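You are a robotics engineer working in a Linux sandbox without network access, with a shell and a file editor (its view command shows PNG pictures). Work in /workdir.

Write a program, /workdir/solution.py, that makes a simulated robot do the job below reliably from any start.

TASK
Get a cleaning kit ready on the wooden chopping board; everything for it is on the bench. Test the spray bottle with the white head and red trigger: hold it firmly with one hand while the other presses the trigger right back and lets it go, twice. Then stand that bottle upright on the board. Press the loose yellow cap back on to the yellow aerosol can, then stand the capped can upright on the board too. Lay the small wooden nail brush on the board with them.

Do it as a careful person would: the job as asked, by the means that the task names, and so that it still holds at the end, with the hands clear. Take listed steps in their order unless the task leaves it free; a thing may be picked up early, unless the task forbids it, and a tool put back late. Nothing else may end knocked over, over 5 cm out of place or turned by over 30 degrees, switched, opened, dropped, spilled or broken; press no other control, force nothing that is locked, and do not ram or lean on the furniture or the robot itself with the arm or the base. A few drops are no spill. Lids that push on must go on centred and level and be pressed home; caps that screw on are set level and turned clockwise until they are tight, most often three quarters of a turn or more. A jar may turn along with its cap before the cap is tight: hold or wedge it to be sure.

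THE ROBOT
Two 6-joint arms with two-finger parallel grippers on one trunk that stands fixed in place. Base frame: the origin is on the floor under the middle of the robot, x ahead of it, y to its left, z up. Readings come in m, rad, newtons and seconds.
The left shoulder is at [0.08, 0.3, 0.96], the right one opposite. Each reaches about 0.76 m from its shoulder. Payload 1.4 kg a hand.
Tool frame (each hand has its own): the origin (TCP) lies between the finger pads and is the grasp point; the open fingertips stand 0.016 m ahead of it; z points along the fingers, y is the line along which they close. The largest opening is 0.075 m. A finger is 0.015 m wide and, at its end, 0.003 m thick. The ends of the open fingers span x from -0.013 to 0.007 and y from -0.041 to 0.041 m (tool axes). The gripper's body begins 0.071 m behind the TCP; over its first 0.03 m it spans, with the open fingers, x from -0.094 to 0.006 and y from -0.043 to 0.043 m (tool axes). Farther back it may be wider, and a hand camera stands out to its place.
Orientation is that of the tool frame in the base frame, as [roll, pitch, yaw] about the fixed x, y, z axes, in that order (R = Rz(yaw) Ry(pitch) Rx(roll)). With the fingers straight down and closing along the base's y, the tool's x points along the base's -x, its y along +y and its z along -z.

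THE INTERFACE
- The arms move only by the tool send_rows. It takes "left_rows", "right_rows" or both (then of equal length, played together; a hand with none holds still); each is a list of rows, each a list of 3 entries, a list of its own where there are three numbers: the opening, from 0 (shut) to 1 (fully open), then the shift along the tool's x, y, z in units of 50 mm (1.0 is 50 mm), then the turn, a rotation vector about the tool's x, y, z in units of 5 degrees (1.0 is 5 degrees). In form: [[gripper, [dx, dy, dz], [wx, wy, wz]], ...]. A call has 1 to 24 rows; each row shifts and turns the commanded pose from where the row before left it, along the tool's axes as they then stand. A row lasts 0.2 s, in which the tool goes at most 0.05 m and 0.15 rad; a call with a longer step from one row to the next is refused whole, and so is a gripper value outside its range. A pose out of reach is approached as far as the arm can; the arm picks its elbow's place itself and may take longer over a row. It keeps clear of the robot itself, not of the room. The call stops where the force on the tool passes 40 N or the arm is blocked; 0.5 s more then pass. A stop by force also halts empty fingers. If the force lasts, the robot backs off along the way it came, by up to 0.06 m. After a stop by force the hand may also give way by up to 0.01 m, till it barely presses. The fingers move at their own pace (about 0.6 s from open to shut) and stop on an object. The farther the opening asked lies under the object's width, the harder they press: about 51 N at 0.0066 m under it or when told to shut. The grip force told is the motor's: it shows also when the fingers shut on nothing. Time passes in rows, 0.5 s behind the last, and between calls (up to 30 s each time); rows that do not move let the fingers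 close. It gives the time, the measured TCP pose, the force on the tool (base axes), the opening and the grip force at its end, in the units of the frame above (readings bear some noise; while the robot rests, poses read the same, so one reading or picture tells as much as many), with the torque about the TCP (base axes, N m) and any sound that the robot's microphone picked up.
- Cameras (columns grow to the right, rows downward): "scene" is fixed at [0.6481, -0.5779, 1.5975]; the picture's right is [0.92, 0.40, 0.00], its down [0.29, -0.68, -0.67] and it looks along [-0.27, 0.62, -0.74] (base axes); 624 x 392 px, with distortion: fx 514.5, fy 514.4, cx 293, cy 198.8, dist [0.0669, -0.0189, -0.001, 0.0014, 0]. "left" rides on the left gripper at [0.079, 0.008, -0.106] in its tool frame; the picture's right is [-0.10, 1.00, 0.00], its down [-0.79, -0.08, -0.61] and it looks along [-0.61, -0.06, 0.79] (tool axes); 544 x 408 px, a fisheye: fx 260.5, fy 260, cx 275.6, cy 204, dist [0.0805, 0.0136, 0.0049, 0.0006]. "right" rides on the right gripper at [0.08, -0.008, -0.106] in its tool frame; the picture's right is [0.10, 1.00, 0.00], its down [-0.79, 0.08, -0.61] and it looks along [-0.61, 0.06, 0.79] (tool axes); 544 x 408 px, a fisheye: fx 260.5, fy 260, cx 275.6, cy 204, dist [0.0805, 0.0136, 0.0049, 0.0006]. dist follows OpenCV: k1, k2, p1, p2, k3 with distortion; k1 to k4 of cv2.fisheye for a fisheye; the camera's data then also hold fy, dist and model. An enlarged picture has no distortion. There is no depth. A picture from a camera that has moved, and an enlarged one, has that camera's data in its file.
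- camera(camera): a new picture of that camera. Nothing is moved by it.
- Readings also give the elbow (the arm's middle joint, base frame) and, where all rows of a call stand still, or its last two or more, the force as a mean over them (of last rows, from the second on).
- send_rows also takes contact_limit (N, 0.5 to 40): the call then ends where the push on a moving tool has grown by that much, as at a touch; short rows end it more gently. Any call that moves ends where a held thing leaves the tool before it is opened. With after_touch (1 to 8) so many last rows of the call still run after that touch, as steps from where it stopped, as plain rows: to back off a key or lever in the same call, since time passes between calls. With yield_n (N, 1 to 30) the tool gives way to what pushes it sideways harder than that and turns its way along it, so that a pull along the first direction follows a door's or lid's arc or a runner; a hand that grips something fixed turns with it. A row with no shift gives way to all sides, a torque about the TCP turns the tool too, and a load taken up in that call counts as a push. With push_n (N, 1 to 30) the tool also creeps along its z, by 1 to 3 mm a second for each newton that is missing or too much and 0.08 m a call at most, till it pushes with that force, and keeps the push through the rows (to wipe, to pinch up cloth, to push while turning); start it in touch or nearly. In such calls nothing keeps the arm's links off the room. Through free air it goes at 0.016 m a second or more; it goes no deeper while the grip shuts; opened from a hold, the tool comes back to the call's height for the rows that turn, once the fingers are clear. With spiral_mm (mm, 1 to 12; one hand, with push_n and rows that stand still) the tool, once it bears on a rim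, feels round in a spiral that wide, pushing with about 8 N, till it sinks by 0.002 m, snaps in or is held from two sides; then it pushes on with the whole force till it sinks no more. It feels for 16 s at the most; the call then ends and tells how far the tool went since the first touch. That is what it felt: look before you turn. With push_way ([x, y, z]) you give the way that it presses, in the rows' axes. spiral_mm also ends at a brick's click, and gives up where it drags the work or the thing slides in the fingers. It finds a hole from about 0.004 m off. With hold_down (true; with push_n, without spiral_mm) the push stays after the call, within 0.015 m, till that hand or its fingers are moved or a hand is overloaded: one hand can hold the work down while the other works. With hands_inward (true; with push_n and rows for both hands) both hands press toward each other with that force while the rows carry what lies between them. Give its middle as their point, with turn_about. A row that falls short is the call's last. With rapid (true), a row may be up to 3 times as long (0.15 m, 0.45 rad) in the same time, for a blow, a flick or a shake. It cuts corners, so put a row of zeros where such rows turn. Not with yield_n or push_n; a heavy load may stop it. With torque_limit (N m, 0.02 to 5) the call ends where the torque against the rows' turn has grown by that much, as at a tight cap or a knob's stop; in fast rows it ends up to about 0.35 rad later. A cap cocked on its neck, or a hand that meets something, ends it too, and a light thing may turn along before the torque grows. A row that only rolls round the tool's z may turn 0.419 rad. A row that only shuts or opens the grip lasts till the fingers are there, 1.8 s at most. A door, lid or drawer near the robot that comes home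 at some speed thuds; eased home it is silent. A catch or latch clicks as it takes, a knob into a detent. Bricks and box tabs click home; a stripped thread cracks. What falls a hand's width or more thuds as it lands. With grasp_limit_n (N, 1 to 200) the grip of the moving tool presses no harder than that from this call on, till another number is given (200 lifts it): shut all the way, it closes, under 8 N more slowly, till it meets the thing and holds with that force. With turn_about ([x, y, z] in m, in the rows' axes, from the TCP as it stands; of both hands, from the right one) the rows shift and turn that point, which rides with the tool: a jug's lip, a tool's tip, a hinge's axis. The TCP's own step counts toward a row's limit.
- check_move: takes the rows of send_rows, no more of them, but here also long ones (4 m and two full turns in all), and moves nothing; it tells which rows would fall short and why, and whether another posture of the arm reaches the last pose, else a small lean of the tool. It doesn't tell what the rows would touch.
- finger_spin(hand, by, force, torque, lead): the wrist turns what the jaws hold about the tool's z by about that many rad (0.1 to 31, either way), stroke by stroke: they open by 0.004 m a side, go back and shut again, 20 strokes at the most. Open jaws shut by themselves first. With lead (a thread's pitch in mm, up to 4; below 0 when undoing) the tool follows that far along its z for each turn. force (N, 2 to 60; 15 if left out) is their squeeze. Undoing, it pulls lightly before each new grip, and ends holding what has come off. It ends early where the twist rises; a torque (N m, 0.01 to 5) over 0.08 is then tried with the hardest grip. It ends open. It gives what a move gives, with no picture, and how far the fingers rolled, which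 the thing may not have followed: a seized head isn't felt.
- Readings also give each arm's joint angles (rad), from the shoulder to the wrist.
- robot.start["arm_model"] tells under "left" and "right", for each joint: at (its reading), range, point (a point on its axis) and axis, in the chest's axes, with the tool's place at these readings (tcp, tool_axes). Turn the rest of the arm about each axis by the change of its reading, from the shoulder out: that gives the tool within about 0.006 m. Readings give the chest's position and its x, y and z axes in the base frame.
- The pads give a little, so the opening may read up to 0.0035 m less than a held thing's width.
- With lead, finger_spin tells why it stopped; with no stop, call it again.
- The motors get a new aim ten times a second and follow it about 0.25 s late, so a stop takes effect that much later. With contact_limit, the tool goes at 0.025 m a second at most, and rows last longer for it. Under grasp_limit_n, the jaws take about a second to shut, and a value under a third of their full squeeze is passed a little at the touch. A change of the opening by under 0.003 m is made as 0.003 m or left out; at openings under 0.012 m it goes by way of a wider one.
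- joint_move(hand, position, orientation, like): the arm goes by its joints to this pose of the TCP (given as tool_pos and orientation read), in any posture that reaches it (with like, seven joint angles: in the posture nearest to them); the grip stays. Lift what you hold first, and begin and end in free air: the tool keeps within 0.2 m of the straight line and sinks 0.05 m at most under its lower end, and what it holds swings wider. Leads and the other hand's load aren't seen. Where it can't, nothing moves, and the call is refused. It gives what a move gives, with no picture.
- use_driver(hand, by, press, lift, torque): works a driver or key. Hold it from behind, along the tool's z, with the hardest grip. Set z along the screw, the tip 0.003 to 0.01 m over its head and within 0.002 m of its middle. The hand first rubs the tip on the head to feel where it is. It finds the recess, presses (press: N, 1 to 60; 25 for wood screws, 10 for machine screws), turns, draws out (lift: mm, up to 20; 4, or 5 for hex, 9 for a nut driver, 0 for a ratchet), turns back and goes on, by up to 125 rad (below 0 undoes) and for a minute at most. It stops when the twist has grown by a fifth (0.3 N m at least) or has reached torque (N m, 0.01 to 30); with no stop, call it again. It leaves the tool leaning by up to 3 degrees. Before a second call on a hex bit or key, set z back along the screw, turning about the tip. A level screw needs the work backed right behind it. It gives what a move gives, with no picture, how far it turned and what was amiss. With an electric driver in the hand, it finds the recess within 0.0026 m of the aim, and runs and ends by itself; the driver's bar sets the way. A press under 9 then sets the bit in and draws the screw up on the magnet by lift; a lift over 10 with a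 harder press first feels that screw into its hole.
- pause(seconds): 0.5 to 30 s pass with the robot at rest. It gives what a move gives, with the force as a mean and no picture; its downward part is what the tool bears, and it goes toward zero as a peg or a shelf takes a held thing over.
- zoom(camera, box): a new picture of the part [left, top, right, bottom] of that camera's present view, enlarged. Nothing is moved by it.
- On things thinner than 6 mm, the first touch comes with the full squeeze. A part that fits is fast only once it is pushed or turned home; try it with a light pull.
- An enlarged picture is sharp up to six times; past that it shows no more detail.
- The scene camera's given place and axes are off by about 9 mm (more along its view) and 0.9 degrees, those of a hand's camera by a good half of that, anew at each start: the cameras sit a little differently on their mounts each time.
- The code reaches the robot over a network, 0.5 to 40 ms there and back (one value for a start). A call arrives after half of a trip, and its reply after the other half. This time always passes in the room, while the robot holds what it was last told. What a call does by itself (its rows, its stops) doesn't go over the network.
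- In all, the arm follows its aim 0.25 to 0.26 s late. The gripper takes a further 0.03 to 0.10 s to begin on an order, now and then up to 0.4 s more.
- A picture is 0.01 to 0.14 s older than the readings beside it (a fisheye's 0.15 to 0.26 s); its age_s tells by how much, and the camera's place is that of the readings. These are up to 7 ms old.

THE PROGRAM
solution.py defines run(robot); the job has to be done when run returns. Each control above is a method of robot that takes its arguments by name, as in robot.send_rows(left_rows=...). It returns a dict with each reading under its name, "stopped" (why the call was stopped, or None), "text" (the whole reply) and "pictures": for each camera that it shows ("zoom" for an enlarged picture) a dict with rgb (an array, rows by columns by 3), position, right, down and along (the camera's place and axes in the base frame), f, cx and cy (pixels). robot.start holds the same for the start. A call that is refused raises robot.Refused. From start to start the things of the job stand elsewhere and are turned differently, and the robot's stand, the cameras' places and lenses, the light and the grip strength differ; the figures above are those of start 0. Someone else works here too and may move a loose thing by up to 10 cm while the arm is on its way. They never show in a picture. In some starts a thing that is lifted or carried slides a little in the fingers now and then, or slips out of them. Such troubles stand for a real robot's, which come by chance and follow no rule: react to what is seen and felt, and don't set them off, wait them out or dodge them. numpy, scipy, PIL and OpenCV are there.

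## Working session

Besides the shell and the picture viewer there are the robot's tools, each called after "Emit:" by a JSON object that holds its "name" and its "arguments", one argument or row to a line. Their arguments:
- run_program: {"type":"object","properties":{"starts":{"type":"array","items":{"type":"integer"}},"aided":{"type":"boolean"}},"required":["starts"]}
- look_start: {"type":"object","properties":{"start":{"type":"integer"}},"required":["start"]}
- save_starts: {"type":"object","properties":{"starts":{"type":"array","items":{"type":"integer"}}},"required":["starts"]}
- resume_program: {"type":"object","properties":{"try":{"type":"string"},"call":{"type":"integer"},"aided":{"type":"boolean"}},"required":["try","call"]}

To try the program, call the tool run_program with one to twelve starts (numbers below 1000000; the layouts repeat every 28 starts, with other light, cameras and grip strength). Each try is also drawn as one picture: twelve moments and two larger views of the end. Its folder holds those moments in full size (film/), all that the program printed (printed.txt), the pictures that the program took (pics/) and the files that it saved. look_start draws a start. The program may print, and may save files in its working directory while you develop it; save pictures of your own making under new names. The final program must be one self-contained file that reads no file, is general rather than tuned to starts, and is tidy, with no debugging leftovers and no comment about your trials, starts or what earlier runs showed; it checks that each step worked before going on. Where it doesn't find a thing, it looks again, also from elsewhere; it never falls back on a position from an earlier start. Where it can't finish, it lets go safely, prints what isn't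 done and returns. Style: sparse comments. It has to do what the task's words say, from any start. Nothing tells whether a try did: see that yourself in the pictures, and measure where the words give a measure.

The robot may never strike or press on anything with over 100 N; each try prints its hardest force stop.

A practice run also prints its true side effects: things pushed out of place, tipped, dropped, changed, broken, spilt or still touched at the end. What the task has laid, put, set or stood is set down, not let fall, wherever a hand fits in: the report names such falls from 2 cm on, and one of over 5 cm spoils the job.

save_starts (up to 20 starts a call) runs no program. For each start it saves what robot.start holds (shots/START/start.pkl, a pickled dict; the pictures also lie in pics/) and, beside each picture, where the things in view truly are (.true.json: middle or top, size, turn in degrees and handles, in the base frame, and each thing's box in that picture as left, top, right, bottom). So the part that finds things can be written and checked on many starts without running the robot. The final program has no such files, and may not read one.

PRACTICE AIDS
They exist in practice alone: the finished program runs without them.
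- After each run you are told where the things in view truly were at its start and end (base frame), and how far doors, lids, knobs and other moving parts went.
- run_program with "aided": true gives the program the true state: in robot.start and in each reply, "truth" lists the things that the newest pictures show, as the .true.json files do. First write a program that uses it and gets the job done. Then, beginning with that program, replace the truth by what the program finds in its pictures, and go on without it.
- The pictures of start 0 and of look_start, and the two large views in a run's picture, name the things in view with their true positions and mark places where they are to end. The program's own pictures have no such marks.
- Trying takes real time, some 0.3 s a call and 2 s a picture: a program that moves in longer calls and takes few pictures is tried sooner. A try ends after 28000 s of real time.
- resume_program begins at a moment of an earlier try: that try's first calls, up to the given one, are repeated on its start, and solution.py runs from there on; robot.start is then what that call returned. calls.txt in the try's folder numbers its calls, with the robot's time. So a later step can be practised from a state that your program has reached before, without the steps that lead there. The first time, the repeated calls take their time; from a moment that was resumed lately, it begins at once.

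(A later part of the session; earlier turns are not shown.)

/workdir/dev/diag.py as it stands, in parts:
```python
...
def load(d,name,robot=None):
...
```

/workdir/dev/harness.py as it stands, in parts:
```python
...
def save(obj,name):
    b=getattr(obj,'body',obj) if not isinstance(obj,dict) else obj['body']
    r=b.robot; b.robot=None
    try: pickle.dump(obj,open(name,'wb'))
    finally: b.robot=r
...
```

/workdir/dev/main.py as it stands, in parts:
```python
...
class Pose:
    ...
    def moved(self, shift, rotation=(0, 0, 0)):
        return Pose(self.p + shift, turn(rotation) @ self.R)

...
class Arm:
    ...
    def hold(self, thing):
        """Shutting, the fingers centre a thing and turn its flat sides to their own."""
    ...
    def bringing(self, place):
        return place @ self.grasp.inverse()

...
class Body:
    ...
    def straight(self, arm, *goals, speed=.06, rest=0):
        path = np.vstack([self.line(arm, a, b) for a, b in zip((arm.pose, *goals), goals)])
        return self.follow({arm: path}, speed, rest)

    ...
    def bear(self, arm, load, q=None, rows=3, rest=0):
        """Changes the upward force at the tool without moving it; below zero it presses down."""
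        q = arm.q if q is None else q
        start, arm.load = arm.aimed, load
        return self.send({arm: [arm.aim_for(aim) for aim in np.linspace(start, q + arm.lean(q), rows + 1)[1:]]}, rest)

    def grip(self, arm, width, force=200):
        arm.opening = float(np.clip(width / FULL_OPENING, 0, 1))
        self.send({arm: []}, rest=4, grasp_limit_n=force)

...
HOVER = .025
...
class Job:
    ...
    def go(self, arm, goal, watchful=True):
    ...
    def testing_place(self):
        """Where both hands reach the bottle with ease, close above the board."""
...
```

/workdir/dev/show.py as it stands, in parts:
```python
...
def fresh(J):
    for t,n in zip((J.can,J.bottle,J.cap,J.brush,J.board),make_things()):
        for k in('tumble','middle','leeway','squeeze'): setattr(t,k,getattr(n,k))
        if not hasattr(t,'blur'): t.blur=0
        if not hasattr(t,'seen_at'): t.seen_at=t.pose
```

```bash
cd /workdir; cat src/c_motion.py src/b_things.py
```

```text
# ---------------------------------------------------------------- moving

SURVEY = [(.30, .30, .98, 0, 78, 0), (.30, .44, 1.03, 40, 45, 0), (.34, .50, 1.10, 10, 15, 0),
          (.36, .42, 1.17, 20, 42, 0), (.33, .30, 1.16, 0, 54, 45), (.52, .32, 1.22, 35, 22, 0),
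          (.45, .27, 1.19, 22, 45, -35), (.40, .18, 1.18, 20, 50, 0), (.36, .12, 1.19, 0, 25, 0),
          (.29, .13, 1.07, -5, 48, 0), (.29, .27, 1.13, 18, 54, 0)]


class Body:
    """Moves the arms in true coordinates and takes their pictures."""

    def __init__(self, robot):
        self.robot = robot
        self.arms = self.left, self.right = [Arm(name, robot.start) for name in ("left", "right")]
        self.landmarks = None
        self.heard = ""

    def send(self, aims, rest=0, feeling=False, **options):
        """Plays commanded poses, {arm: poses}; tells why it was stopped, if it was."""
        count, stretch = max(map(len, aims.values())) + rest, 2 if feeling else 24
        aims = {arm: (poses + (poses[-1:] or [arm.command]) * count)[:count] for arm, poses in aims.items()}
        for first in range(0, count, stretch):
            ways = {arm: [arm.command] + poses[first:first + stretch] for arm, poses in aims.items()}
            rows = {f"{arm.name}_rows": [[arm.opening, (a.local(b.p) / .05).tolist(),
                                          (np.degrees(turn_vector(a.R.T @ b.R)) / 5).tolist()]
                                         for a, b in zip(way, way[1:])] for arm, way in ways.items()}
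            reply = self.robot.send_rows(**rows, **options)
            self.heard += reply["text"]
            before = {arm: arm.reading for arm in self.arms}
            for arm in self.arms:
                arm.read(reply)
            for arm, way in ways.items():
                arm.command = way[-1]
                if reply["stopped"] and arm.load < 0:
                    arm.command, arm.load = before[arm], 0.0
                elif "left the tool" in reply["text"]:
                    arm.command = arm.reading
                elif reply["stopped"] or f"{arm.name} hand out of reach" in reply["text"]:
                    arm.command = arm.aim_for(arm.q + arm.lean(arm.q))
            for arm in self.arms:
                arm.check_hold()
            if reply["stopped"]:
                return reply["stopped"]
            if feeling and any(arm.rise > .017 for arm in aims):
                return "the load has come to rest"
        return None

    def line(self, arm, start, goal):
        distance, angle = start.gap(goal)
        count = int(max(distance / .01, angle / .05)) + 2
        return np.array([arm.posture(start.toward(goal, part)) for part in np.linspace(0, 1, count)])

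    def aims_along(self, arm, path, speed):
        """Commanded poses that take an arm through these postures, allowing for load and friction."""
        poses = [arm.forward(q) for q in path]
        steps = np.array([a.gap(b) for a, b in zip(poses, poses[1:])]) / [.2 * speed, min(.09, .9 * speed)]
        time = np.r_[0, np.cumsum(steps.max(axis=1) + 1e-6)]
        part = np.linspace(0, 1, int(time[-1]) + 3)
        eased = time[-1] * (part - .45 * np.sin(2 * np.pi * part) / (2 * np.pi))
        qs = np.array([np.interp(eased, time, joint) for joint in path.T]).T
        aims, lead = [], np.clip(arm.lead, -FRICTION, FRICTION)
        take_up = np.minimum(.5 * np.ptp(qs, axis=0) / FRICTION, 4)
        for before, q in zip(qs, qs[1:]):
            lead = np.clip(lead + take_up * (q - before), -FRICTION, FRICTION)
            aims += steps_to(aims[-1] if aims else arm.command, arm.aim_for(q + lead + arm.lean(q)))
        return aims

    def follow(self, paths, speed=.15, rest=0):
        """A heavy load is felt for all the way, lest it slide down and be dragged over."""
        aims = {arm: self.aims_along(arm, path, speed) for arm, path in paths.items()}
        stopped = self.send(aims, rest, feeling=any(arm.laden for arm in paths))
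        if not stopped:
            for arm, path in paths.items():
                arm.reckon(path[-1])
        return stopped

    def straight(self, arm, *goals, speed=.06, rest=0):
        path = np.vstack([self.line(arm, a, b) for a, b in zip((arm.pose, *goals), goals)])
        return self.follow({arm: path}, speed, rest)

    def settle(self, arm, goal, within, tries=3):
        wanted = arm.posture(goal)
        for _ in range(tries):
            distance, angle = arm.pose.gap(goal)
            if distance < within and angle < 10 * within:
                break
            error = wanted - arm.q
            take_up = np.sign(error) * np.maximum(.6 * FRICTION - np.sign(error) * arm.lead, 0) * (np.abs(error) > .002)
            self.send({arm: steps_to(arm.command, arm.aim_for(arm.aimed + error + take_up))})

    def bear(self, arm, load, q=None, rows=3, rest=0):
        """Changes the upward force at the tool without moving it; below zero it presses down."""
        q = arm.q if q is None else q
        start, arm.load = arm.aimed, load
        return self.send({arm: [arm.aim_for(aim) for aim in np.linspace(start, q + arm.lean(q), rows + 1)[1:]]}, rest)

    def grip(self, arm, width, force=200):
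        arm.opening = float(np.clip(width / FULL_OPENING, 0, 1))
        self.send({arm: []}, rest=4, grasp_limit_n=force)

    def look(self, arm):
        view = View(self.robot.camera(camera=arm.name)["pictures"][arm.name], arm)
        if self.landmarks:
            self.landmarks.locate(view)
            arm.play = view.play
        else:
            arm.note_mount(view.given)
        view.solids = [group for each in self.arms for group in each.solids(each.q, each.width)]
        return view

    def enlarge(self, view, points, border=12):
        pixels = view.project(points)
        low, high = np.clip([pixels.min(axis=0) - border, pixels.max(axis=0) + border], 0, view.size)
        if (high - low).min() < border or (high - low).max() > 250:
            return view
        reply = self.robot.zoom(camera=view.arm.name, box=[int(v) for v in (*low, *high)])
        close = View(reply["pictures"]["zoom"], view.arm)
        close.pose, close.solids = view.pose, view.solids
        return close

    def survey(self):
        views = []
        for x, y, z, inward, dip, roll in SURVEY:
            self.follow({arm: self.line(arm, arm.pose, Pose([x, arm.side * y, z],
                                                            pointing(-arm.side * inward, dip, -arm.side * roll)))
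                         for arm in self.arms}, rest=1)
            views += [self.look(arm) for arm in self.arms]
        self.landmarks = Landmarks(views, self.arms)
        return views


def steps_to(start, goal):
    distance, angle = start.gap(goal)
    count = int(max(distance / .048, angle / .145)) + 1
    return [start.toward(goal, (i + 1) / count) for i in range(count)]


# ---------------------------------------------------------------- things

BOARD_TOP = .022
CAP_SEAT = .204

# How strongly a colour shows: weights of log red, green and blue, and the least and the most that counts.
COLOURS = {"yellow": ([-1.5, 3, -1.5], .15, .7), "red": ([2, -3, 1], .2, 1), "tan": ([1, 0, -1], -.3, .3),
           "white": ([.4, 0, .6], 0, 20), "brown": ([2, -2.5, -.7], -20, 0), "wood": ([4, 0, -4], -9, 9),
           "planed": ([5, 0, -2.5], 0, 20), "any": ([0, 0, 0], 0, 0)}
BENCH_HUE = [.13, 0, -.19]
TELLING = ("yellow", "red", "tan", "brown")


def outside(a, b):
    return np.hypot(np.maximum(a, 0), np.maximum(b, 0)) + np.minimum(np.maximum(a, b), 0)


class Part:
    """A solid given by its level sections: height, least x, greatest x and half width, in mm."""

    def __init__(self, colour, roundness, *sections, ends=(1, 1), top="any"):
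        self.colour, self.top, self.roundness = colour, top, roundness
        self.z, low, high, wide = np.array(sections, float).T / 1000
        self.sections = (low + high) / 2, (high - low) / 2, wide
        angles = (np.arange(96) + .5) * np.pi / 48
        ring = np.array([(1 - roundness) * np.sign(v) + roundness * v for v in (np.cos(angles), np.sin(angles))])
        lengths = np.hypot(*(ring - np.roll(ring, 1, axis=1)) * [[self.sections[1].max()], [wide.max()]])
        spaced = np.linspace(0, lengths.sum(), int(np.clip(lengths.sum() / .004, 16, 120)), endpoint=False)
        u, v = (np.interp(spaced, np.cumsum(lengths), side, period=lengths.sum()) for side in ring)
        z = np.unique(np.hstack([np.linspace(a, b, int((b - a) / .004) + 2) for a, b in zip(self.z, self.z[1:])]))
        x, long, wide = self.section(z[:, None])
        self.rings = rings = np.stack(np.broadcast_arrays(x + long * u, wide * v, z[:, None]), axis=-1)

        along = np.roll(rings, -1, axis=1) - rings
        sides = unit(np.cross(along[1:] + along[:-1], np.diff(rings + along / 2, axis=0)))
        faces = np.concatenate([sides[:1], sides, sides[-1:]])
        faces[0], faces[-1] = -Z if ends[0] else faces[0], Z if ends[1] else faces[-1]
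        self.edges = np.concatenate([rings + along / 2, (rings[1:] + rings[:-1]) / 2]).reshape(-1, 3)
        self.faces = np.concatenate([faces[:-1], sides, faces[1:], np.roll(sides, 1, axis=1)]).reshape(2, -1, 3)

    def section(self, z):
        return [np.interp(z, self.z, values) for values in self.sections]

    def level_distance(self, x, y, z):
        middle, long, wide = self.section(z)
        corner = self.roundness * np.minimum(long, wide)
        return outside(np.abs(x - middle) - long + corner, np.abs(y) - wide + corner) - corner

    def distance(self, points):
        x, y, z = np.moveaxis(points, -1, 0)
        return outside(self.level_distance(x, y, z), np.maximum(self.z[0] - z, z - self.z[-1]))

    def outline(self, eye):
        """Points on the silhouette and on creases as an eye sees them, their normals and the colours inside."""
        away = (self.faces * (self.edges - eye)).sum(axis=2)
        silhouette = away[0] * away[1] < 0
        sharp = self.faces.prod(axis=0).sum(axis=1) < .3
        on_top = (self.faces[1, :, 2] == 1) & (away[1] < 0)
        far_rim = sharp & on_top & (self.roundness == 1)
        on = np.where(silhouette, ~far_rim, sharp & (away[0] < 0))
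        normals = (self.faces[0].T * away[1] - self.faces[1].T * away[0]) * np.sign(away[1])
        return self.edges[on], unit(normals.T[on]), np.where(silhouette & ~on_top, self.colour, self.top)[on]


class Thing:
    """Its origin is the middle of its foot; it looks the same after a turn by its period."""

    def __init__(self, name, parts, period, middle=0.0, weight=0.0, width=0.0, squeeze=200, leeway=.012, tumble=0.0):
        self.name, self.period, self.middle, self.flat = name, period, middle * Z, not middle
        self.weight, self.width, self.squeeze, self.leeway = weight, width, squeeze, leeway
        self.opening = min(width + .025, FULL_OPENING)
        self.pose, self.seen_at, self.doubt = None, None, np.inf
        self.tumble, self.blur = tumble, 0.0  # once dropped, it may lie on any side and is placed only roughly
        self.build(parts)

    def build(self, parts):
        self.parts = parts
        self.shell = np.vstack([part.rings[[*range(0, len(part.rings) - 1, 8), -1], ::4].reshape(-1, 3)
                                for part in parts])

    def distance(self, points, pose=None):
        local = (pose or self.pose).local(points)
        distance = np.linalg.norm(local - np.clip(local, self.shell.min(axis=0), self.shell.max(axis=0)), axis=-1)
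        near = distance < .05
        distance[near] = np.min([part.distance(local[near]) for part in self.parts], axis=0)
        return distance

    def outline(self, pose, eye):
        """The unhidden edges for an eye: points, outward normals, and the colours inside."""
        eye = pose.local(eye)
        points, normals, colours = map(np.concatenate, zip(*[part.outline(eye) for part in self.parts if part.colour]))
        gaps = self.distance(points + np.geomspace(.001, .1, 12)[:, None, None] * unit(eye - points), Pose())
        seen = gaps.min(axis=0) > np.minimum(gaps[0], 0) - .0015
        return pose(points[seen]), normals[seen] @ pose.R.T, colours[seen]


def turned(colour, *profile, **options):
    return Part(colour, 1, *[(z, -radius, radius, radius) for z, radius in profile], **options)


BOTTLE = [Part("any", .8, (0, -43, 43, 24), (5, -45, 45, 26.5), (88, -45, 45, 26.5), (104, -41, 42.5, 25), ends=(1, 0)),
          Part("tan", .8, (104, -41, 42.5, 25), (118, -31.5, 40, 23), (128, -22.5, 36.5, 21.5), (138, -14, 34.5, 20),
               (148, -7, 34.5, 18.5), (158, -1, 38, 17.5), (173, 7, 43, 16), (180, 12, 37.5, 14), ends=(0, 0)),
          Part("white", 1, (184, 10, 41, 16), (202, 10, 41, 16)),
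          Part("white", .4, (216, -14, 57, 11.5), (222, -18, 59, 13), (236, -16, 56, 11.5), (240.5, -2, 52, 9.5)),
          Part("red", .3, (219.5, -30, -19, 8), (235, -30, -19, 8)),
          Part("red", .3, (173, -27, -19.5, 6), (197, -19, -10, 7.5), (216, -15, -3, 7.5), ends=(1, 0))]
CAN = [turned("any", (0, 27), (4, 27.5), ends=(1, 0)), turned("white", (4, 27.5), (31.5, 27.5)),
       turned("any", (31.5, 27.5), (62, 27.5), ends=(0, 0)), turned("yellow", (62, 26.7), (199, 26.7), ends=(0, 1)),
       turned("any", (199, 28), (202.5, 28), (203, 24.5), (212, 21), (218, 13.5), ends=(0, 0)),
       turned("white", (223, 8), (233.5, 8))]
CAP = [turned("yellow", (1, 27.5), (39.5, 27.3))]
CAPPED_CAN = CAN[:4] + [turned("yellow", (204, 27.2), (243, 27))]
BRUSH = [Part(None, .3, (0, -43, 43, 14), (14, -43, 43, 14)),
         Part("brown", .35, (14, -46, 46, 17), (16, -47, 47, 17.5), (30, -47, 47, 17.5), (34, -44, 44, 14), top="brown")]
BOARD = [Part("wood", .12, (1, -129.5, 129.5, 89.5), (21, -129.5, 129.5, 89.5), top="planed")]


def make_things():
    return (Thing("can", CAN, 0, middle=.1, weight=3.7, width=.055, leeway=.03),
            Thing("spray bottle", BOTTLE, 360, middle=.07, weight=2, width=.053, squeeze=30),
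            Thing("cap", CAP, 0, middle=.02, weight=.1, width=.055, squeeze=15, leeway=.009),
            Thing("nail brush", BRUSH, 180, middle=.02, weight=.4, width=.035, tumble=.012),
            Thing("board", BOARD, 180))
```

```bash
cd /workdir; cat dev/diag.py; cat dev/sol_diag.py; sed -n '/^class Arm/,/^class View/p' src/a_core.py
```

```text
# runs the real Job, logs fits against the truth, and stores a snapshot at each look
import sys,os,pickle,time,glob; sys.path[:0]=['/workdir/dev','/workdir/tmp']
import main,harness
from main import *
NAMES={'can':'wood polish can','spray bottle':'citrus spray bottle','cap':'can cap','nail brush':'nail brush','board':'wooden board'}
LISTS=('BOTTLE','CAN','CAP','CAPPED_CAN','BRUSH','BOARD')
class P(pickle.Pickler):
    def persistent_id(s,o):
        if isinstance(o,list):
            for n in LISTS:
                if o is getattr(main,n): return ('parts',n)
        if isinstance(o,Landmarks): return ('land',)
        if isinstance(o,harness.Rec): return ('robot',)
        if isinstance(o,np.ndarray):
            if o.ndim==3 and id(o) in RGB and RGB[id(o)][1]==o[::50,::50].sum(): return ('rgb',RGB[id(o)][0])
            if o.ndim==2 and o.shape[1]==128 and S['step']: return ('none',)
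            if o is S['J'].eyes.ground: return ('ground',o[0,0,2])
def load(d,name,robot=None):
    class U(pickle.Unpickler):
        def persistent_load(s,i):
            if i[0]=='parts': return getattr(main,i[1])
            if i[0]=='land':
                if d not in LAND: LAND[d]=pickle.load(open(d+'/land.pkl','rb'))
                return LAND[d]
            if i[0]=='ground': return level_grid([.25,-.7],[.95,.7],i[1])
            if i[0]=='rgb': return np.ascontiguousarray(cv2.imread(f'{d}/v{i[1]}.png')[...,::-1])
            return robot
    return U(open(f'{d}/{name}','rb')).load()
RGB={}; S={}; LAND={}
def err(t,T):
    T=T.get(NAMES[t.name])
    if not T or not t.pose: return ''
    h={'can':.1093,'spray bottle':.0995,'cap':.02,'nail brush':.017,'board':.011}[t.name]
    e=(t.pose(h*Z)-T['centre'])*1e3
    return f"e[{e[0]:.0f} {e[1]:.0f} {e[2]:.0f}]"+(f" y{wrap(t.pose.yaw-T['yaw'],t.period):.0f}" if t.period else '')+(f" tilt {t.pose.tilt:.0f}/{T.get('tilt',0)}" if t.pose.tilt>.5 or T.get('tilt') else '')
def snap(**k):
    r=S['r']; P(open(f's{r.n:04d}.pkl','wb')).dump(dict(J=S['J'],T=dict(r.truth),step=S['step'],**k))
def patch(cls,name):
    def deco(f):
        old=getattr(cls,name); setattr(cls,name,lambda *a,**k:f(old,*a,**k))
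    return deco
def install():
    def note(v,cam):
        RGB[id(v.rgb)]=(f"{S['r'].n:03d}_{cam}",v.rgb[::50,::50].sum()); S['views'].append(v); cv2.imwrite(f"v{RGB[id(v.rgb)][0]}.png",v.rgb[...,::-1]); return v
    @patch(Body,'look')
    def _(old,s,arm): return note(old(s,arm),arm.name)
    @patch(Body,'enlarge')
    def _(old,s,view,*a,**k):
        v=old(s,view,*a,**k); S['close'].append(v)
        if v is not view: note(v,'zoom'); S['views'].pop()
        return v
    @patch(Arm,'check_hold')
    def _(old,s):
        if s.held and s.load>1:
            with open('rise.txt','a') as f: print(S['r'].n,s.held.name[-6:],round(s.rise*1e3,1),round(s.width*1e3,1),round((s.forward(s.q+s.lean(s.q)).p-s.pose.p)[2]*1e3,1),file=f)
        return old(s)
    @patch(Eyes,'track')
    def _(old,s,t,views):
        f=old(s,t,views); S['fits'][t.name]=f; return f
    @patch(Eyes,'search')
    def _(old,s,t,views,*a,**k):
        b=t.pose; r=old(s,t,views,*a,**k); print('      search',t.name,a,r,(t.pose.p-b.p if b else t.pose.p).round(3) if r else '',err(t,S['r'].truth)); return r
    @patch(Eyes,'survey')
    def _(old,s):
        S.update(views=[],close=[],fits={})
        try: old(s)
        finally: pickle.dump(s.body.landmarks,open('land.pkl','wb')); snap(views=S['views'],close=[],targets=[],before={})
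        print('  bench',round(s.room.bench,4),'cloud',len(s.body.landmarks.cloud),'edge',s.edge.local(s.room.things[1].pose.p)[0].round(3) if s.room.things[1].pose else None)
    @patch(Eyes,'observe')
    def _(old,s,*ts,**k):
        S.update(views=[],close=[],fits={}); before={t.name:t.pose for t in s.room.things}; r=old(s,*ts,**k); R=S['r']
        f=sys._getframe(2); where=[]
        while f and f.f_code.co_name not in('persist','<lambda>','go_on'): where.append(f.f_code.co_name); f=f.f_back
        line=f"  {R.n} {'<'.join(w for w in where if w!='confirm')}:"
        for t in s.room.things:
            F=S['fits'].get(t.name)
            if t in ts: line+=f" | {t.name.upper()}{'*' if s.room.holder(t) else ''} s{F.support:.2f} n{F.lines} d{t.doubt*1e3:.1f} m{np.linalg.norm(t.pose(t.middle)-before[t.name](t.middle))*1e3:.0f} {err(t,R.truth)}"
        line+='  ('+' '.join(f"{t.name[-3:]} {F.support:.2f}/{F.lines}" for t in s.room.things for F in [S['fits'].get(t.name)] if F and t not in ts)+')'
        print(line); snap(views=S['views'],close=S['close'],targets=[t.name for t in ts],before=before,fits=S['fits'],where=where); return r
def go_on(r,J,first=0):
    S.update(r=r,J=J); install(); steps=J.steps()
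    for i,(name,step) in list(enumerate(steps))[first:]:
        print('==',name,r.n,r.t); S['step']=i
        try: J.persist(step)
        except (Unfinished,r.Refused) as e:
            print('GAVE UP',e); J.give_up(); return
    print('DONE',r.n,r.t)
@harness.wrap
def run(r): go_on(r,Job(r))
def resume(d,n):
    @harness.wrap
    def run(r):
        r.n=n; s=load('/workdir/runs/'+d,f's{n:04d}.pkl',r); __import__('show').fresh(s['J']); pickle.dump(s['J'].body.landmarks,open('land.pkl','wb')); go_on(r,s['J'],s['step'])
    return run
import sys; sys.path.insert(0,'/workdir/dev')
from diag import run
class Arm:
    """One arm: its errors as far as they are known, its last readings, and what it holds."""

    # joint zeros, the camera's mount (shift, turn), the whole arm about its first tool position (shift, turn)
    ERROR_SPREAD = [.005] * 3 + [.045] * 3 + [.004, .004, .008] + [.006] * 3 + [.003] * 3 + [.006] * 3

    def __init__(self, name, start):
        self.name, self.side = name, 1 if name == "left" else -1
        shoulder = np.array(start["arm_model"][name]["point"][0]) * [1, 1, 0]
        self.given_base = Pose(shoulder + np.round(start["chest position"], 2))
        self.read(start)
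        self.command, self.opening = self.reading, 1.0
        self.anchor = self.reading.p
        self.anchor_by_joint = jacobian(self.given_base, posture(self.given_base, self.reading), self.anchor)[:3]
        self.play = np.zeros(6)
        self.set_errors(np.zeros(len(self.ERROR_SPREAD)))
        self.given_mount, self.pictures = Pose(), 0
        self.note_mount(View(start["pictures"][name]).given)
        self.cast = np.zeros(3, np.float32)
        self.near = self.held = self.grasp = self.gripped_at = self.gripped_width = self.taken_from = None
        self.load = 0.0

    def set_errors(self, errors):
        self.offsets, (mount_shift, mount_turn, shift, tilt) = errors[:6], errors[6:].reshape(4, 3)
        self.mount_error = Pose(mount_shift, turn(mount_turn))
        anchor = self.anchor + shift - self.anchor_by_joint @ self.offsets
        self.base = Pose(anchor, turn(tilt)) @ Pose(-self.anchor) @ self.given_base

    def read(self, reply):
        angles = reply[f"{self.name}_orientation"]
        self.reading = Pose(reply[f"{self.name}_tool_pos"], Rotation.from_euler("xyz", angles).as_matrix())
        self.width = reply[f"{self.name}_gripper_width"]

    def hold(self, thing):
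        """Shutting, the fingers centre a thing and turn its flat sides to their own."""
        grasp = self.pose.inverse() @ thing.pose
        if thing.period:
            grasp = Pose(R=turn(np.cross(grasp.R[:, 1], Y) * np.sign(grasp.R[1, 1]))) @ grasp
        self.grasp = grasp.moved(-Y * grasp(grasp.inverse().p * Z))
        self.held, self.taken_from = thing, thing.pose
        self.gripped_at, self.gripped_width = self.grasp.inverse().p, self.width

    def bringing(self, place):
        return place @ self.grasp.inverse()

    def check_hold(self):
        thing = self.held
        if thing:
            thing.pose = self.pose @ self.grasp
            if self.width < self.gripped_width - .004 - thing.blur:
                self.held, self.load, thing.blur = None, 0.0, thing.tumble
                raise Unfinished(f"the {thing.name} slipped out of the fingers")

    def note_mount(self, camera):
        self.pictures += 1
        self.given_mount = self.given_mount.toward(self.reading.inverse() @ camera, 1 / self.pictures)

    def forward(self, q):
        return tool_pose(self.base, q)

    def posture(self, pose):
        return posture(self.base, pose)

    def slack(self, q):
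        """How far the nearest joint stays from its end; below zero the posture is out of reach."""
        return np.minimum(q - self.offsets - LOWEST, HIGHEST + self.offsets - q).min(axis=-1)

    def aim_for(self, q):
        return tool_pose(self.given_base, np.clip(q - self.offsets - self.play, LOWEST, HIGHEST))

    @property
    def aimed(self):
        return posture(self.given_base, self.command) + self.offsets + self.play

    @property
    def q(self):
        return posture(self.given_base, self.reading) + self.offsets + self.play

    @property
    def pose(self):
        return self.forward(self.q)

    @property
    def mount(self):
        return self.given_mount @ self.mount_error

    def solids(self, q, width, loaded=False):
        """The arm as groups of balls: their centres and their radii."""
        places, frames = chain(self.base, q)
        groups = LINK_BALLS + [(6, (FINGER_BALLS + [0, width / 2, 0, 0]) * [1, side, 1, 1]) for side in (1, -1)]
        groups.append((6, np.array([[*self.mount(-.014 * Z), .022]])))
        if loaded and self.held:
            groups.append((6, np.pad(self.grasp(self.held.shell), ((0, 0), (0, 1)))))
        return [(places[link][..., None, :] + group[:, :3] @ frames[link].mT, group[:, 3]) for link, group in groups]

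    def balls(self, q, width=None, loaded=True):
        centres, radii = zip(*self.solids(q, self.width if width is None else width, loaded))
        return np.concatenate(centres, axis=-2), np.concatenate(radii)

    def give(self, q):
        """How far the soft joints must be aimed past q for each newton of load."""
        point = self.grasp(self.held.middle) if self.held else FINGERTIP
        return jacobian(self.base, q, self.forward(q)(point))[2] / STIFFNESS

    def lean(self, q):
        return self.load * self.give(q)

    @property
    def lead(self):
        return self.aimed - self.q - self.lean(self.q)

    @property
    def laden(self):
        return self.load > 1

    @property
    def rise(self):
        """The soft arm springs up when its load comes to rest on something."""
        return (self.pose.p - self.forward(self.q + self.lead).p)[2]

    def reckon(self, wanted):
        """Rows only shift the command, and its sum drifts; how a move has missed its end tells which way."""
        miss = self.pose.gap(self.forward(wanted))[0]
        self.command = self.aim_for(self.aimed + (self.q - wanted) * .6 / max(1, miss / .01))


# ---------------------------------------------------------------- cameras

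class View:
```

```bash
cd /workdir; python3 -c "
from PIL import Image
a=[Image.open('runs/031_start135/'+n).convert('RGB') for n in ('film/04_97s.png','film/05_116s.png','v103_right.png','v114_right.png')]
print([i.size for i in a])
a=[i.resize((560,int(560*i.size[1]/i.size[0]))) for i in a]
m=Image.new('RGB',(1120,a[0].size[1]+a[2].size[1]))
m.paste(a[0],(0,0));m.paste(a[1],(560,0));m.paste(a[2],(0,a[0].size[1]));m.paste(a[3],(560,a[0].size[1]));m.save('tmp/m0.png')"
```

```text
[(640, 400), (640, 400), (544, 408), (544, 408)]
```

View /workdir/tmp/m0.png

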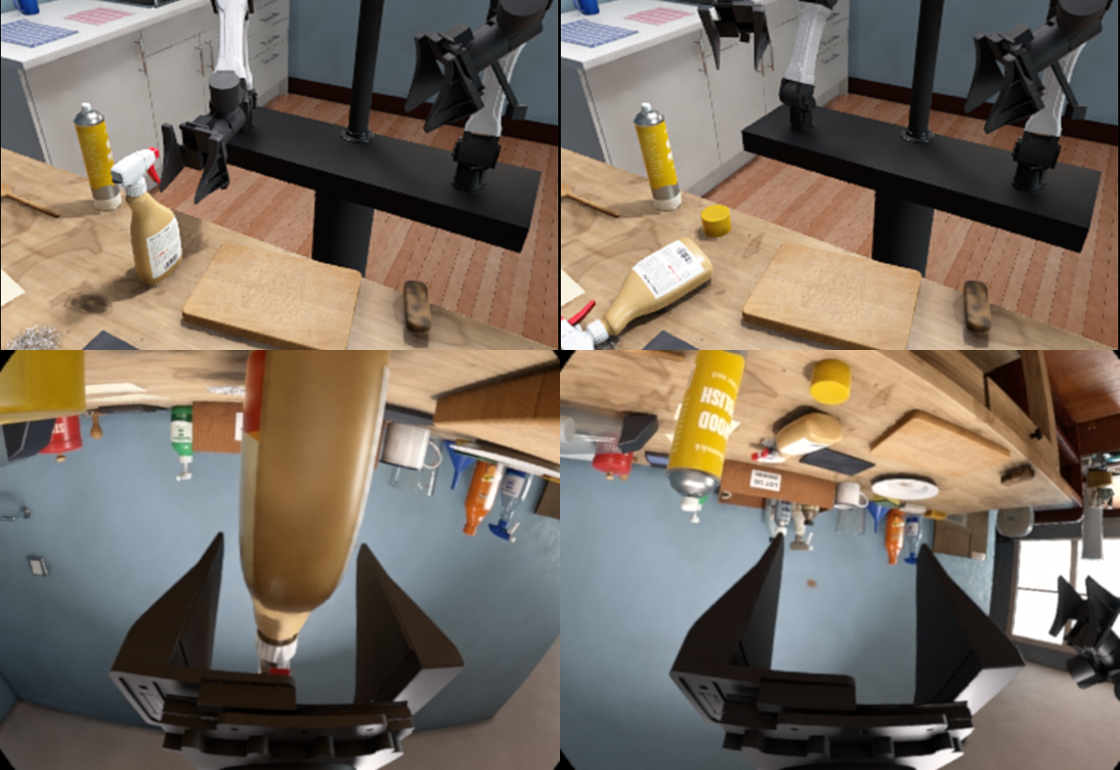

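```bash
cd /workdir; cat dev/harness.py | head -60; cat > solution.py <<'E'
import sys; sys.path.insert(0,'/workdir/dev')
import diag,harness
from main import *
@harness.wrap
def run(r):
    r.n=103; s=diag.load('/workdir/runs/031_start135','s0103.pkl',r); J=s['J']; __import__('show').fresh(J)
    body,arm,thing=J.body,J.right,J.bottle
    tool=arm.pose
    body.grip(arm,0,thing.squeeze); arm.hold(thing)
    try:
        body.bear(arm,thing.weight)
        body.straight(arm,tool.moved(HOVER*Z),rest=1)
    except Unfinished as e: print(e)
    print(arm.width, r.pause(seconds=2)['text']); r.camera(camera='scene')
E
```

```text
import sys,pickle,time,io,traceback,contextlib,numpy as np
np.set_printoptions(precision=4,suppress=True,linewidth=200)
class Rec:
    def __init__(s,robot,n=0): s.r=robot; s.n=n; s.start=robot.start; s.Refused=robot.Refused; s.truth={}; s.log=[]; s.note(robot.start); s.t=0
    def note(s,r):
        for t in r.get('truth',[]): s.truth[t['name']]=t
    def __getattr__(s,n):
        if n.startswith('__'): raise AttributeError(n)
        def f(**k):
            s.n+=1; r=getattr(s.r,n)(**k); s.note(r); s.t=r.get('t',s.t)
            s.log.append((s.n,n,k,{a:b for a,b in r.items() if a!='pictures'}))
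            if n not in('camera','zoom'):
                extra=[l for l in r['text'].split('\n') if not l.startswith(('t:','left_','right_','chest')) and 'allow a turn' not in l and 'stops so' not in l]
                if extra: print('   !!',s.n,extra)
            return r
        return f
def save(obj,name):
    b=getattr(obj,'body',obj) if not isinstance(obj,dict) else obj['body']
    r=b.robot; b.robot=None
    try: pickle.dump(obj,open(name,'wb'))
    finally: b.robot=r
def wrap(fn):
    def run(robot):
        r=Rec(robot); t=time.time()
        with open('out.txt','w',buffering=1) as f, contextlib.redirect_stdout(f):
            try: fn(r)
            except Exception: traceback.print_exc(file=f); print('EXC',file=sys.__stdout__)
            print('real',round(time.time()-t))
        pickle.dump(r.log,open('log.pkl','wb'))
        print(open('out.txt').read()[-150:])
    return run
```

Emit:
{"name": "resume_program", "arguments": {
  "try": "031_start135",
  "call": 103,
  "aided": true
}}

```text
start 135: the program ran to its end; ended at 108 s after 6 calls; force stops 0; side effects: citrus spray tipped; citrus spray was dropped, not set down; picture: runs/032_start135/film.png
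truly, at the start (base frame, m): citrus spray bottle middle [0.611, -0.121, 0.956], turned 1.0 degrees; citrus spray trigger middle [0.595, -0.122, 1.054], turned to -0.0 degrees (shut 0.0, open 19.0); board top [0.573, 0.094, 0.879], turned -78.0 degrees; wood polish can middle [0.498, -0.112, 0.966], turned -96.0 degrees; nail brush middle [0.492, 0.303, 0.874], turned 19.0 degrees; can cap middle [0.526, -0.203, 0.877], turned -89.0 degrees; wooden board middle [0.573, 0.094, 0.868], turned -78.0 degrees; wood polish button middle [0.498, -0.112, 1.085], slid to -0.0 (shut 0.0, open 0.003); bench left drawer middle [0.64, 0.354, 0.732], slid to 0.0 (shut 0.0, open 0.32); wooden spoon middle [0.601, -0.522, 0.864], turned -89.0 degrees; spray head middle [0.622, -0.121, 0.986], turned 1.0 degrees; bench middle drawer middle [0.648, -0.096, 0.732], slid to 0.0 (shut 0.0, open 0.32); bench right drawer middle [0.655, -0.546, 0.732], slid to 0.0 (shut 0.0, open 0.32); lot card middle [0.794, -0.354, 0.857], turned -100.0 degrees; dinner plate middle [0.819, 0.232, 0.869], turned -89.0 degrees
truly, at the end (base frame, m): citrus spray bottle middle [0.737, -0.178, 0.887], turned 93.0 degrees; citrus spray trigger middle [0.836, -0.189, 0.891], turned to -0.0 degrees (shut 0.0, open 19.0); board top [0.573, 0.094, 0.879], turned -78.0 degrees; wood polish can middle [0.514, -0.351, 0.966], turned -124.0 degrees; nail brush middle [0.492, 0.303, 0.874], turned 19.0 degrees; can cap middle [0.526, -0.203, 0.877], turned -89.0 degrees; wooden board middle [0.573, 0.094, 0.868], turned -78.0 degrees; wood polish button middle [0.514, -0.351, 1.085], slid to -0.0 (shut 0.0, open 0.003); bench middle drawer middle [0.648, -0.096, 0.732], slid to 0.0 (shut 0.0, open 0.32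); slate middle [0.823, -0.018, 0.861], turned -89.0 degrees; spray head middle [0.766, -0.165, 0.884], turned 93.0 degrees; lot card middle [0.794, -0.354, 0.857], turned -100.0 degrees; lot sticker middle [0.998, -0.155, 0.901], turned -86.0 degrees; dinner plate middle [0.819, 0.232, 0.869], turned -89.0 degrees; lot card middle [0.929, -0.376, 0.857], turned -72.0 degrees; wooden spoon middle [0.601, -0.522, 0.864], turned -89.0 degrees
truly, parts that move: citrus spray trigger turns from 0 (shut) to 19 (open) degrees: -0 at the start, -0 to -0 on the way, -0 at the end; wood polish button slides from 0 (shut) to 3 (open) mm: -0 at the start, -0 to -0 on the way, -0 at the end; bench left drawer slides from 0 (shut) to 320 (open) mm: 0 at the start, 0 to 0 on the way, 0 at the end; bench middle drawer slides from 0 (shut) to 320 (open) mm: 0 at the start, 0 to 0 on the way, 0 at the end; bench right drawer slides from 0 (shut) to 320 (open) mm: 0 at the start, 0 to 0 on the way, 0 at the end
049]
right_elbow: [0.1802, -0.247, 1.199]
chest position: [-0.0, 0.0, 0.9601]
chest axes: [[1.0, 0.0, 0.0], [0.0, 1.0, 0.0], [0.0, 0.0, 1.0]]
real 15
```

```bash
cd /workdir; dev/py dev/calls.py runs/032_start135 100 112 right "spray" | cut -c1-200; cat dev/calls.py; sed -i 's/    body.grip(arm,0,thing.squeeze); arm.hold(thing)/    body.grip(arm,0,thing.squeeze); body.grip(arm,arm.width-.006,thing.squeeze); arm.hold(thing)/' solution.py
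```

```text
104 102.3 4 [0.603, -0.122, 0.9589] w 0.0522 29.8 [-1.6, -1.6, 1.3] 
105 103.4 3 [0.6037, -0.1231, 0.96] w 0.0522 30.3 [-1.1, -1.6, -2.9] 
106 104.4 2 [0.6022, -0.1225, 0.9645] w 0.0522 29.3 [0.0, -0.1, -5.9] 
107 106.0 2 [0.6083, -0.1199, 0.9996] w 0.0326 0.2 [-4.9, -3.1, -1.0] stopped in row 2 (right hand): heard: thud
import sys,pickle,numpy as np
log=pickle.load(open(sys.argv[1]+'/log.pkl','rb')); a,b=int(sys.argv[2]),int(sys.argv[3]); h=sys.argv[4]; name=sys.argv[5:]; last={}
for n,k,args,r in log:
    if a<=n<=b:
        if k=='send_rows' and h+'_rows' in args: print(n,r['t'],len(args[h+'_rows']),np.round(r[h+'_tool_pos'],4).tolist(),'w',r[h+'_gripper_width'],r[h+'_grip_force'],np.round(r[h+'_contact_force'],1).tolist(),(r['stopped'] or '')[:30],*[l for l in r['text'].split('\n') if 'heard' in l])
        for t in r.get('truth',[]):
            if any(t['name'].endswith(x) for x in name) and last.get(t['name'])!=t['centre']: last[t['name']]=t['centre']; print('   ',n,t['name'][-6:],t['centre'],t.get('yaw'),t.get('tilt'),t.get('foot_top_z'))
```

Emit:
{"name": "resume_program", "arguments": {
  "try": "031_start135",
  "call": 103,
  "aided": true
}}

```text
start 135: the program ran to its end; ended at 110 s after 8 calls; force stops 0; side effects: citrus spray is still touched; picture: runs/033_start135/film.png
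truly, at the start (base frame, m): citrus spray bottle middle [0.611, -0.121, 0.956], turned 1.0 degrees; citrus spray trigger middle [0.595, -0.122, 1.054], turned to -0.0 degrees (shut 0.0, open 19.0); board top [0.573, 0.094, 0.879], turned -78.0 degrees; wood polish can middle [0.498, -0.112, 0.966], turned -96.0 degrees; nail brush middle [0.492, 0.303, 0.874], turned 19.0 degrees; can cap middle [0.526, -0.203, 0.877], turned -89.0 degrees; wooden board middle [0.573, 0.094, 0.868], turned -78.0 degrees; wood polish button middle [0.498, -0.112, 1.085], slid to -0.0 (shut 0.0, open 0.003); bench left drawer middle [0.64, 0.354, 0.732], slid to 0.0 (shut 0.0, open 0.32); wooden spoon middle [0.601, -0.522, 0.864], turned -89.0 degrees; spray head middle [0.622, -0.121, 0.986], turned 1.0 degrees; bench middle drawer middle [0.648, -0.096, 0.732], slid to 0.0 (shut 0.0, open 0.32); bench right drawer middle [0.655, -0.546, 0.732], slid to 0.0 (shut 0.0, open 0.32); lot card middle [0.794, -0.354, 0.857], turned -100.0 degrees; dinner plate middle [0.819, 0.232, 0.869], turned -89.0 degrees
truly, at the end (base frame, m): citrus spray bottle middle [0.611, -0.121, 0.976], turned 0.0 degrees; citrus spray trigger middle [0.595, -0.12, 1.074], turned to -0.0 degrees (shut 0.0, open 19.0); board top [0.573, 0.094, 0.879], turned -78.0 degrees; wood polish can middle [0.514, -0.351, 0.966], turned -124.0 degrees; nail brush middle [0.492, 0.303, 0.874], turned 19.0 degrees; spray head middle [0.622, -0.121, 1.006], turned 0.0 degrees; can cap middle [0.526, -0.203, 0.877], turned -89.0 degrees; wooden board middle [0.573, 0.094, 0.868], turned -78.0 degrees; bench middle drawer middle [0.648, -0.096, 0.732], slid to 0.0 (shut 0.0, open 0.32); wood polish button middle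 [0.514, -0.351, 1.085], slid to -0.0 (shut 0.0, open 0.003); slate middle [0.823, -0.018, 0.861], turned -89.0 degrees; lot card middle [0.794, -0.354, 0.857], turned -100.0 degrees; lot sticker middle [0.998, -0.155, 0.901], turned -86.0 degrees; dinner plate middle [0.819, 0.232, 0.869], turned -89.0 degrees; wooden spoon middle [0.601, -0.522, 0.864], turned -89.0 degrees; lot card middle [0.929, -0.376, 0.857], turned -72.0 degrees
truly, parts that move: citrus spray trigger turns from 0 (shut) to 19 (open) degrees: -0 at the start, -0 to -0 on the way, -0 at the end; wood polish button slides from 0 (shut) to 3 (open) mm: -0 at the start, -0 to -0 on the way, -0 at the end; bench left drawer slides from 0 (shut) to 320 (open) mm: 0 at the start, 0 to 0 on the way, 0 at the end; bench middle drawer slides from 0 (shut) to 320 (open) mm: 0 at the start, 0 to 0 on the way, 0 at the end; bench right drawer slides from 0 (shut) to 320 (open) mm: 0 at the start, 0 to 0 on the way, 0 at the end
51]
right_elbow: [0.1821, -0.2459, 1.198]
chest position: [-0.0, 0.0, 0.9601]
chest axes: [[1.0, 0.0, 0.0], [0.0, 1.0, 0.0], [0.0, 0.0, 1.0]]
real 15
```

```bash
cd /workdir; dev/py dev/calls.py runs/033_start135 100 112 right "spray" | cut -c1-200; head -5 runs/033_start135/out.txt
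```

```text
104 102.3 4 [0.6029, -0.1221, 0.9587] w 0.0522 29.6 [-2.3, -0.7, 1.5] 
105 103.6 4 [0.6029, -0.1221, 0.9587] w 0.0522 29.8 [-1.0, -0.7, 1.7] 
106 104.7 3 [0.6034, -0.1226, 0.9598] w 0.0522 29.8 [-2.4, -1.8, -3.4] 
107 105.7 2 [0.603, -0.1222, 0.9649] w 0.0522 29.4 [-0.2, -0.2, -5.4] 
108 106.6 2 [0.6026, -0.1222, 0.9805] w 0.0522 29.5 [0.4, -0.2, -4.4] 
109 107.3 1 [0.6024, -0.122, 0.98] w 0.0522 29.5 [0.2, 0.3, -4.0] 
0.0522 t: 109.8
left_tool_pos: [0.3385, 0.2272, 1.1196]
left_orientation: [-3.059, 0.939, 2.288]
left_contact_force: [1.8, 2.0, 1.9]
left_mean force: [1.49, 2.04, 2.09]
```

```bash
cd /workdir; cat > solution.py <<'E'
import sys; sys.path.insert(0,'/workdir/dev')
import diag,harness
from main import *
@harness.wrap
def run(r):
    r.n=103; s=diag.load('/workdir/runs/031_start135','s0103.pkl',r); J=s['J']; __import__('show').fresh(J)
    body,arm,thing=J.body,J.right,J.bottle
    tool=arm.pose
    body.grip(arm,0,thing.squeeze); body.grip(arm,arm.width-.006,thing.squeeze); arm.hold(thing)
    try:
        body.bear(arm,thing.weight)
        body.straight(arm,tool.moved(HOVER*Z),rest=1)
        J.go(arm,arm.bringing(J.testing_place()),watchful=False)
    except Unfinished as e: print(e)
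    r.pause(seconds=2); r.camera(camera='scene'); print(arm.width)
E
```

```text
(no output)
```

Emit:
{"name": "resume_program", "arguments": {
  "try": "031_start135",
  "call": 103,
  "aided": true
}}

```text
start 135: the program ran to its end; ended at 122 s after 21 calls; force stops 0; side effects: citrus spray is still touched; picture: runs/034_start135/film.png
truly, at the start (base frame, m): citrus spray bottle middle [0.611, -0.121, 0.956], turned 1.0 degrees; citrus spray trigger middle [0.595, -0.122, 1.054], turned to -0.0 degrees (shut 0.0, open 19.0); board top [0.573, 0.094, 0.879], turned -78.0 degrees; wood polish can middle [0.498, -0.112, 0.966], turned -96.0 degrees; nail brush middle [0.492, 0.303, 0.874], turned 19.0 degrees; can cap middle [0.526, -0.203, 0.877], turned -89.0 degrees; wooden board middle [0.573, 0.094, 0.868], turned -78.0 degrees; wood polish button middle [0.498, -0.112, 1.085], slid to -0.0 (shut 0.0, open 0.003); bench left drawer middle [0.64, 0.354, 0.732], slid to 0.0 (shut 0.0, open 0.32); wooden spoon middle [0.601, -0.522, 0.864], turned -89.0 degrees; spray head middle [0.622, -0.121, 0.986], turned 1.0 degrees; bench middle drawer middle [0.648, -0.096, 0.732], slid to 0.0 (shut 0.0, open 0.32); bench right drawer middle [0.655, -0.546, 0.732], slid to 0.0 (shut 0.0, open 0.32); lot card middle [0.794, -0.354, 0.857], turned -100.0 degrees; dinner plate middle [0.819, 0.232, 0.869], turned -89.0 degrees
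truly, at the end (base frame, m): citrus spray bottle middle [0.557, 0.049, 1.007], turned 59.0 degrees; citrus spray trigger middle [0.549, 0.038, 1.106], turned to -0.0 degrees (shut 0.0, open 19.0); board top [0.573, 0.094, 0.879], turned -78.0 degrees; wood polish can middle [0.514, -0.351, 0.966], turned -124.0 degrees; nail brush middle [0.492, 0.303, 0.874], turned 19.0 degrees; spray head middle [0.563, 0.06, 1.037], turned 59.0 degrees; wooden board middle [0.573, 0.094, 0.868], turned -78.0 degrees; can cap middle [0.526, -0.203, 0.877], turned -89.0 degrees; slate middle [0.823, -0.018, 0.861], turned -89.0 degrees; bench middle drawer middle [0.648, -0.096, 0.732], slid to 0.0 (shut 0.0, open 0.32); dinner plate middle [0.819, 0.232, 0.869], turned -89.0 degrees; wood polish button middle [0.514, -0.351, 1.085], slid to -0.0 (shut 0.0, open 0.003); bench left drawer middle [0.64, 0.354, 0.732], slid to 0.0 (shut 0.0, open 0.32)
truly, parts that move: citrus spray trigger turns from 0 (shut) to 19 (open) degrees: -0 at the start, -0 to -0 on the way, -0 at the end; wood polish button slides from 0 (shut) to 3 (open) mm: -0 at the start, -0 to -0 on the way, -0 at the end; bench left drawer slides from 0 (shut) to 320 (open) mm: 0 at the start, 0 to 0 on the way, 0 at the end; bench middle drawer slides from 0 (shut) to 320 (open) mm: 0 at the start, 0 to 0 on the way, 0 at the end; bench right drawer slides from 0 (shut) to 320 (open) mm: 0 at the start, 0 to 0 on the way, 0 at the end
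0.0522
real 37
```

```bash
cd /workdir; dev/py dev/calls.py runs/034_start135 100 160 right "spray bottle" | cut -c1-200; head -5 runs/034_start135/out.txt
```

```text
104 102.3 4 [0.6029, -0.1221, 0.9587] w 0.0522 29.6 [-2.3, -0.7, 1.5] 
    104 bottle [0.611, -0.12, 0.956] 0.0 0 [0.857, 1.056]
105 103.6 4 [0.6029, -0.1221, 0.9587] w 0.0522 29.8 [-1.0, -0.7, 1.7] 
106 104.7 3 [0.6034, -0.1226, 0.9598] w 0.0522 29.8 [-2.4, -1.8, -3.4] 
107 105.7 2 [0.603, -0.1222, 0.9649] w 0.0522 29.4 [-0.2, -0.2, -5.4] 
    107 bottle [0.611, -0.121, 0.96] 0.0 1 [0.86, 1.061]
108 106.6 2 [0.6026, -0.1222, 0.9805] w 0.0522 29.5 [0.4, -0.2, -4.4] 
    108 bottle [0.611, -0.121, 0.976] 0.0 1 [0.876, 1.077]
109 107.3 1 [0.6024, -0.122, 0.98] w 0.0522 29.5 [0.2, 0.3, -4.0] 
110 108.5 2 [0.6011, -0.1135, 0.9818] w 0.0522 29.9 [-0.8, -1.3, -7.5] 
    110 bottle [0.609, -0.111, 0.977] 3.0 1 [0.876, 1.078]
111 109.5 2 [0.5986, -0.1018, 0.986] w 0.0522 29.1 [0.2, -0.3, -5.1] 
    111 bottle [0.607, -0.1, 0.981] 7.0 2 [0.88, 1.082]
112 110.4 2 [0.5947, -0.0892, 0.9924] w 0.0522 29.7 [0.6, -0.5, -5.2] 
    112 bottle [0.603, -0.087, 0.987] 11.0 1 [0.886, 1.089]
113 111.3 2 [0.5885, -0.073, 1.0001] w 0.0522 29.1 [-1.1, -1.6, -5.7] 
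    113 bottle [0.597, -0.069, 0.995] 16.0 1 [0.894, 1.096]
114 112.2 2 [0.584, -0.0542, 1.0057] w 0.0522 29.9 [-4.9, -2.5, -2.1] 
    114 bottle [0.592, -0.049, 1.001] 23.0 1 [0.9, 1.102]
115 113.1 2 [0.58, -0.0373, 1.0028] w 0.0522 29.5 [-5.8, -2.6, -1.9] 
    115 bottle [0.587, -0.029, 0.998] 30.0 1 [0.897, 1.099]
116 114.1 2 [0.5748, -0.0211, 1.0034] w 0.0522 29.3 [-0.7, -0.1, -2.2] 
    116 bottle [0.581, -0.011, 0.998] 37.0 1 [0.897, 1.099]
117 115.0 2 [0.5671, -0.0056, 1.0029] w 0.0522 29.3 [-4.2, -0.9, -2.1] 
    117 bottle [0.573, 0.006, 0.997] 43.0 1 [0.897, 1.098]
118 115.9 2 [0.5605, 0.0093, 1.0045] w 0.0522 29.0 [-7.4, -4.0, -2.9] 
    118 bottle [0.567, 0.019, 0.999] 49.0 1 [0.898, 1.1]
119 116.8 2 [0.5573, 0.0205, 1.0088] w 0.0522 29.9 [-2.6, -2.4, -2.4] 
    119 bottle [0.563, 0.031, 1.003] 53.0 1 [0.902, 1.104]
120 117.8 2 [0.5537, 0.0294, 1.0113] w 0.0522 30.2 [-6.7, -3.4, -2.9] 
    120 bottle [0.559, 0.041, 1.006] 56.0 1 [0.905, 1.106]
121 118.7 2 [0.5519, 0.0371, 1.0137] w 0.0522 29.2 [-5.4, -3.5, -2.7] 
    121 bottle [0.557, 0.049, 1.007] 59.0 1 [0.906, 1.108]
122 119.4 1 [0.5519, 0.0371, 1.0137] w 0.0522 29.1 [-4.9, -3.0, -2.2] 
0.0522
real 37
```

```bash
cd /workdir; sed -i 's/    body.grip(arm,0,thing.squeeze); body.grip(arm,arm.width-.006,thing.squeeze); arm.hold(thing)/    body.grip(arm,thing.width-.007,thing.squeeze); arm.hold(thing)/' solution.py; grep -n grip solution.py
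```

```text
9:    body.grip(arm,thing.width-.007,thing.squeeze); arm.hold(thing)
```

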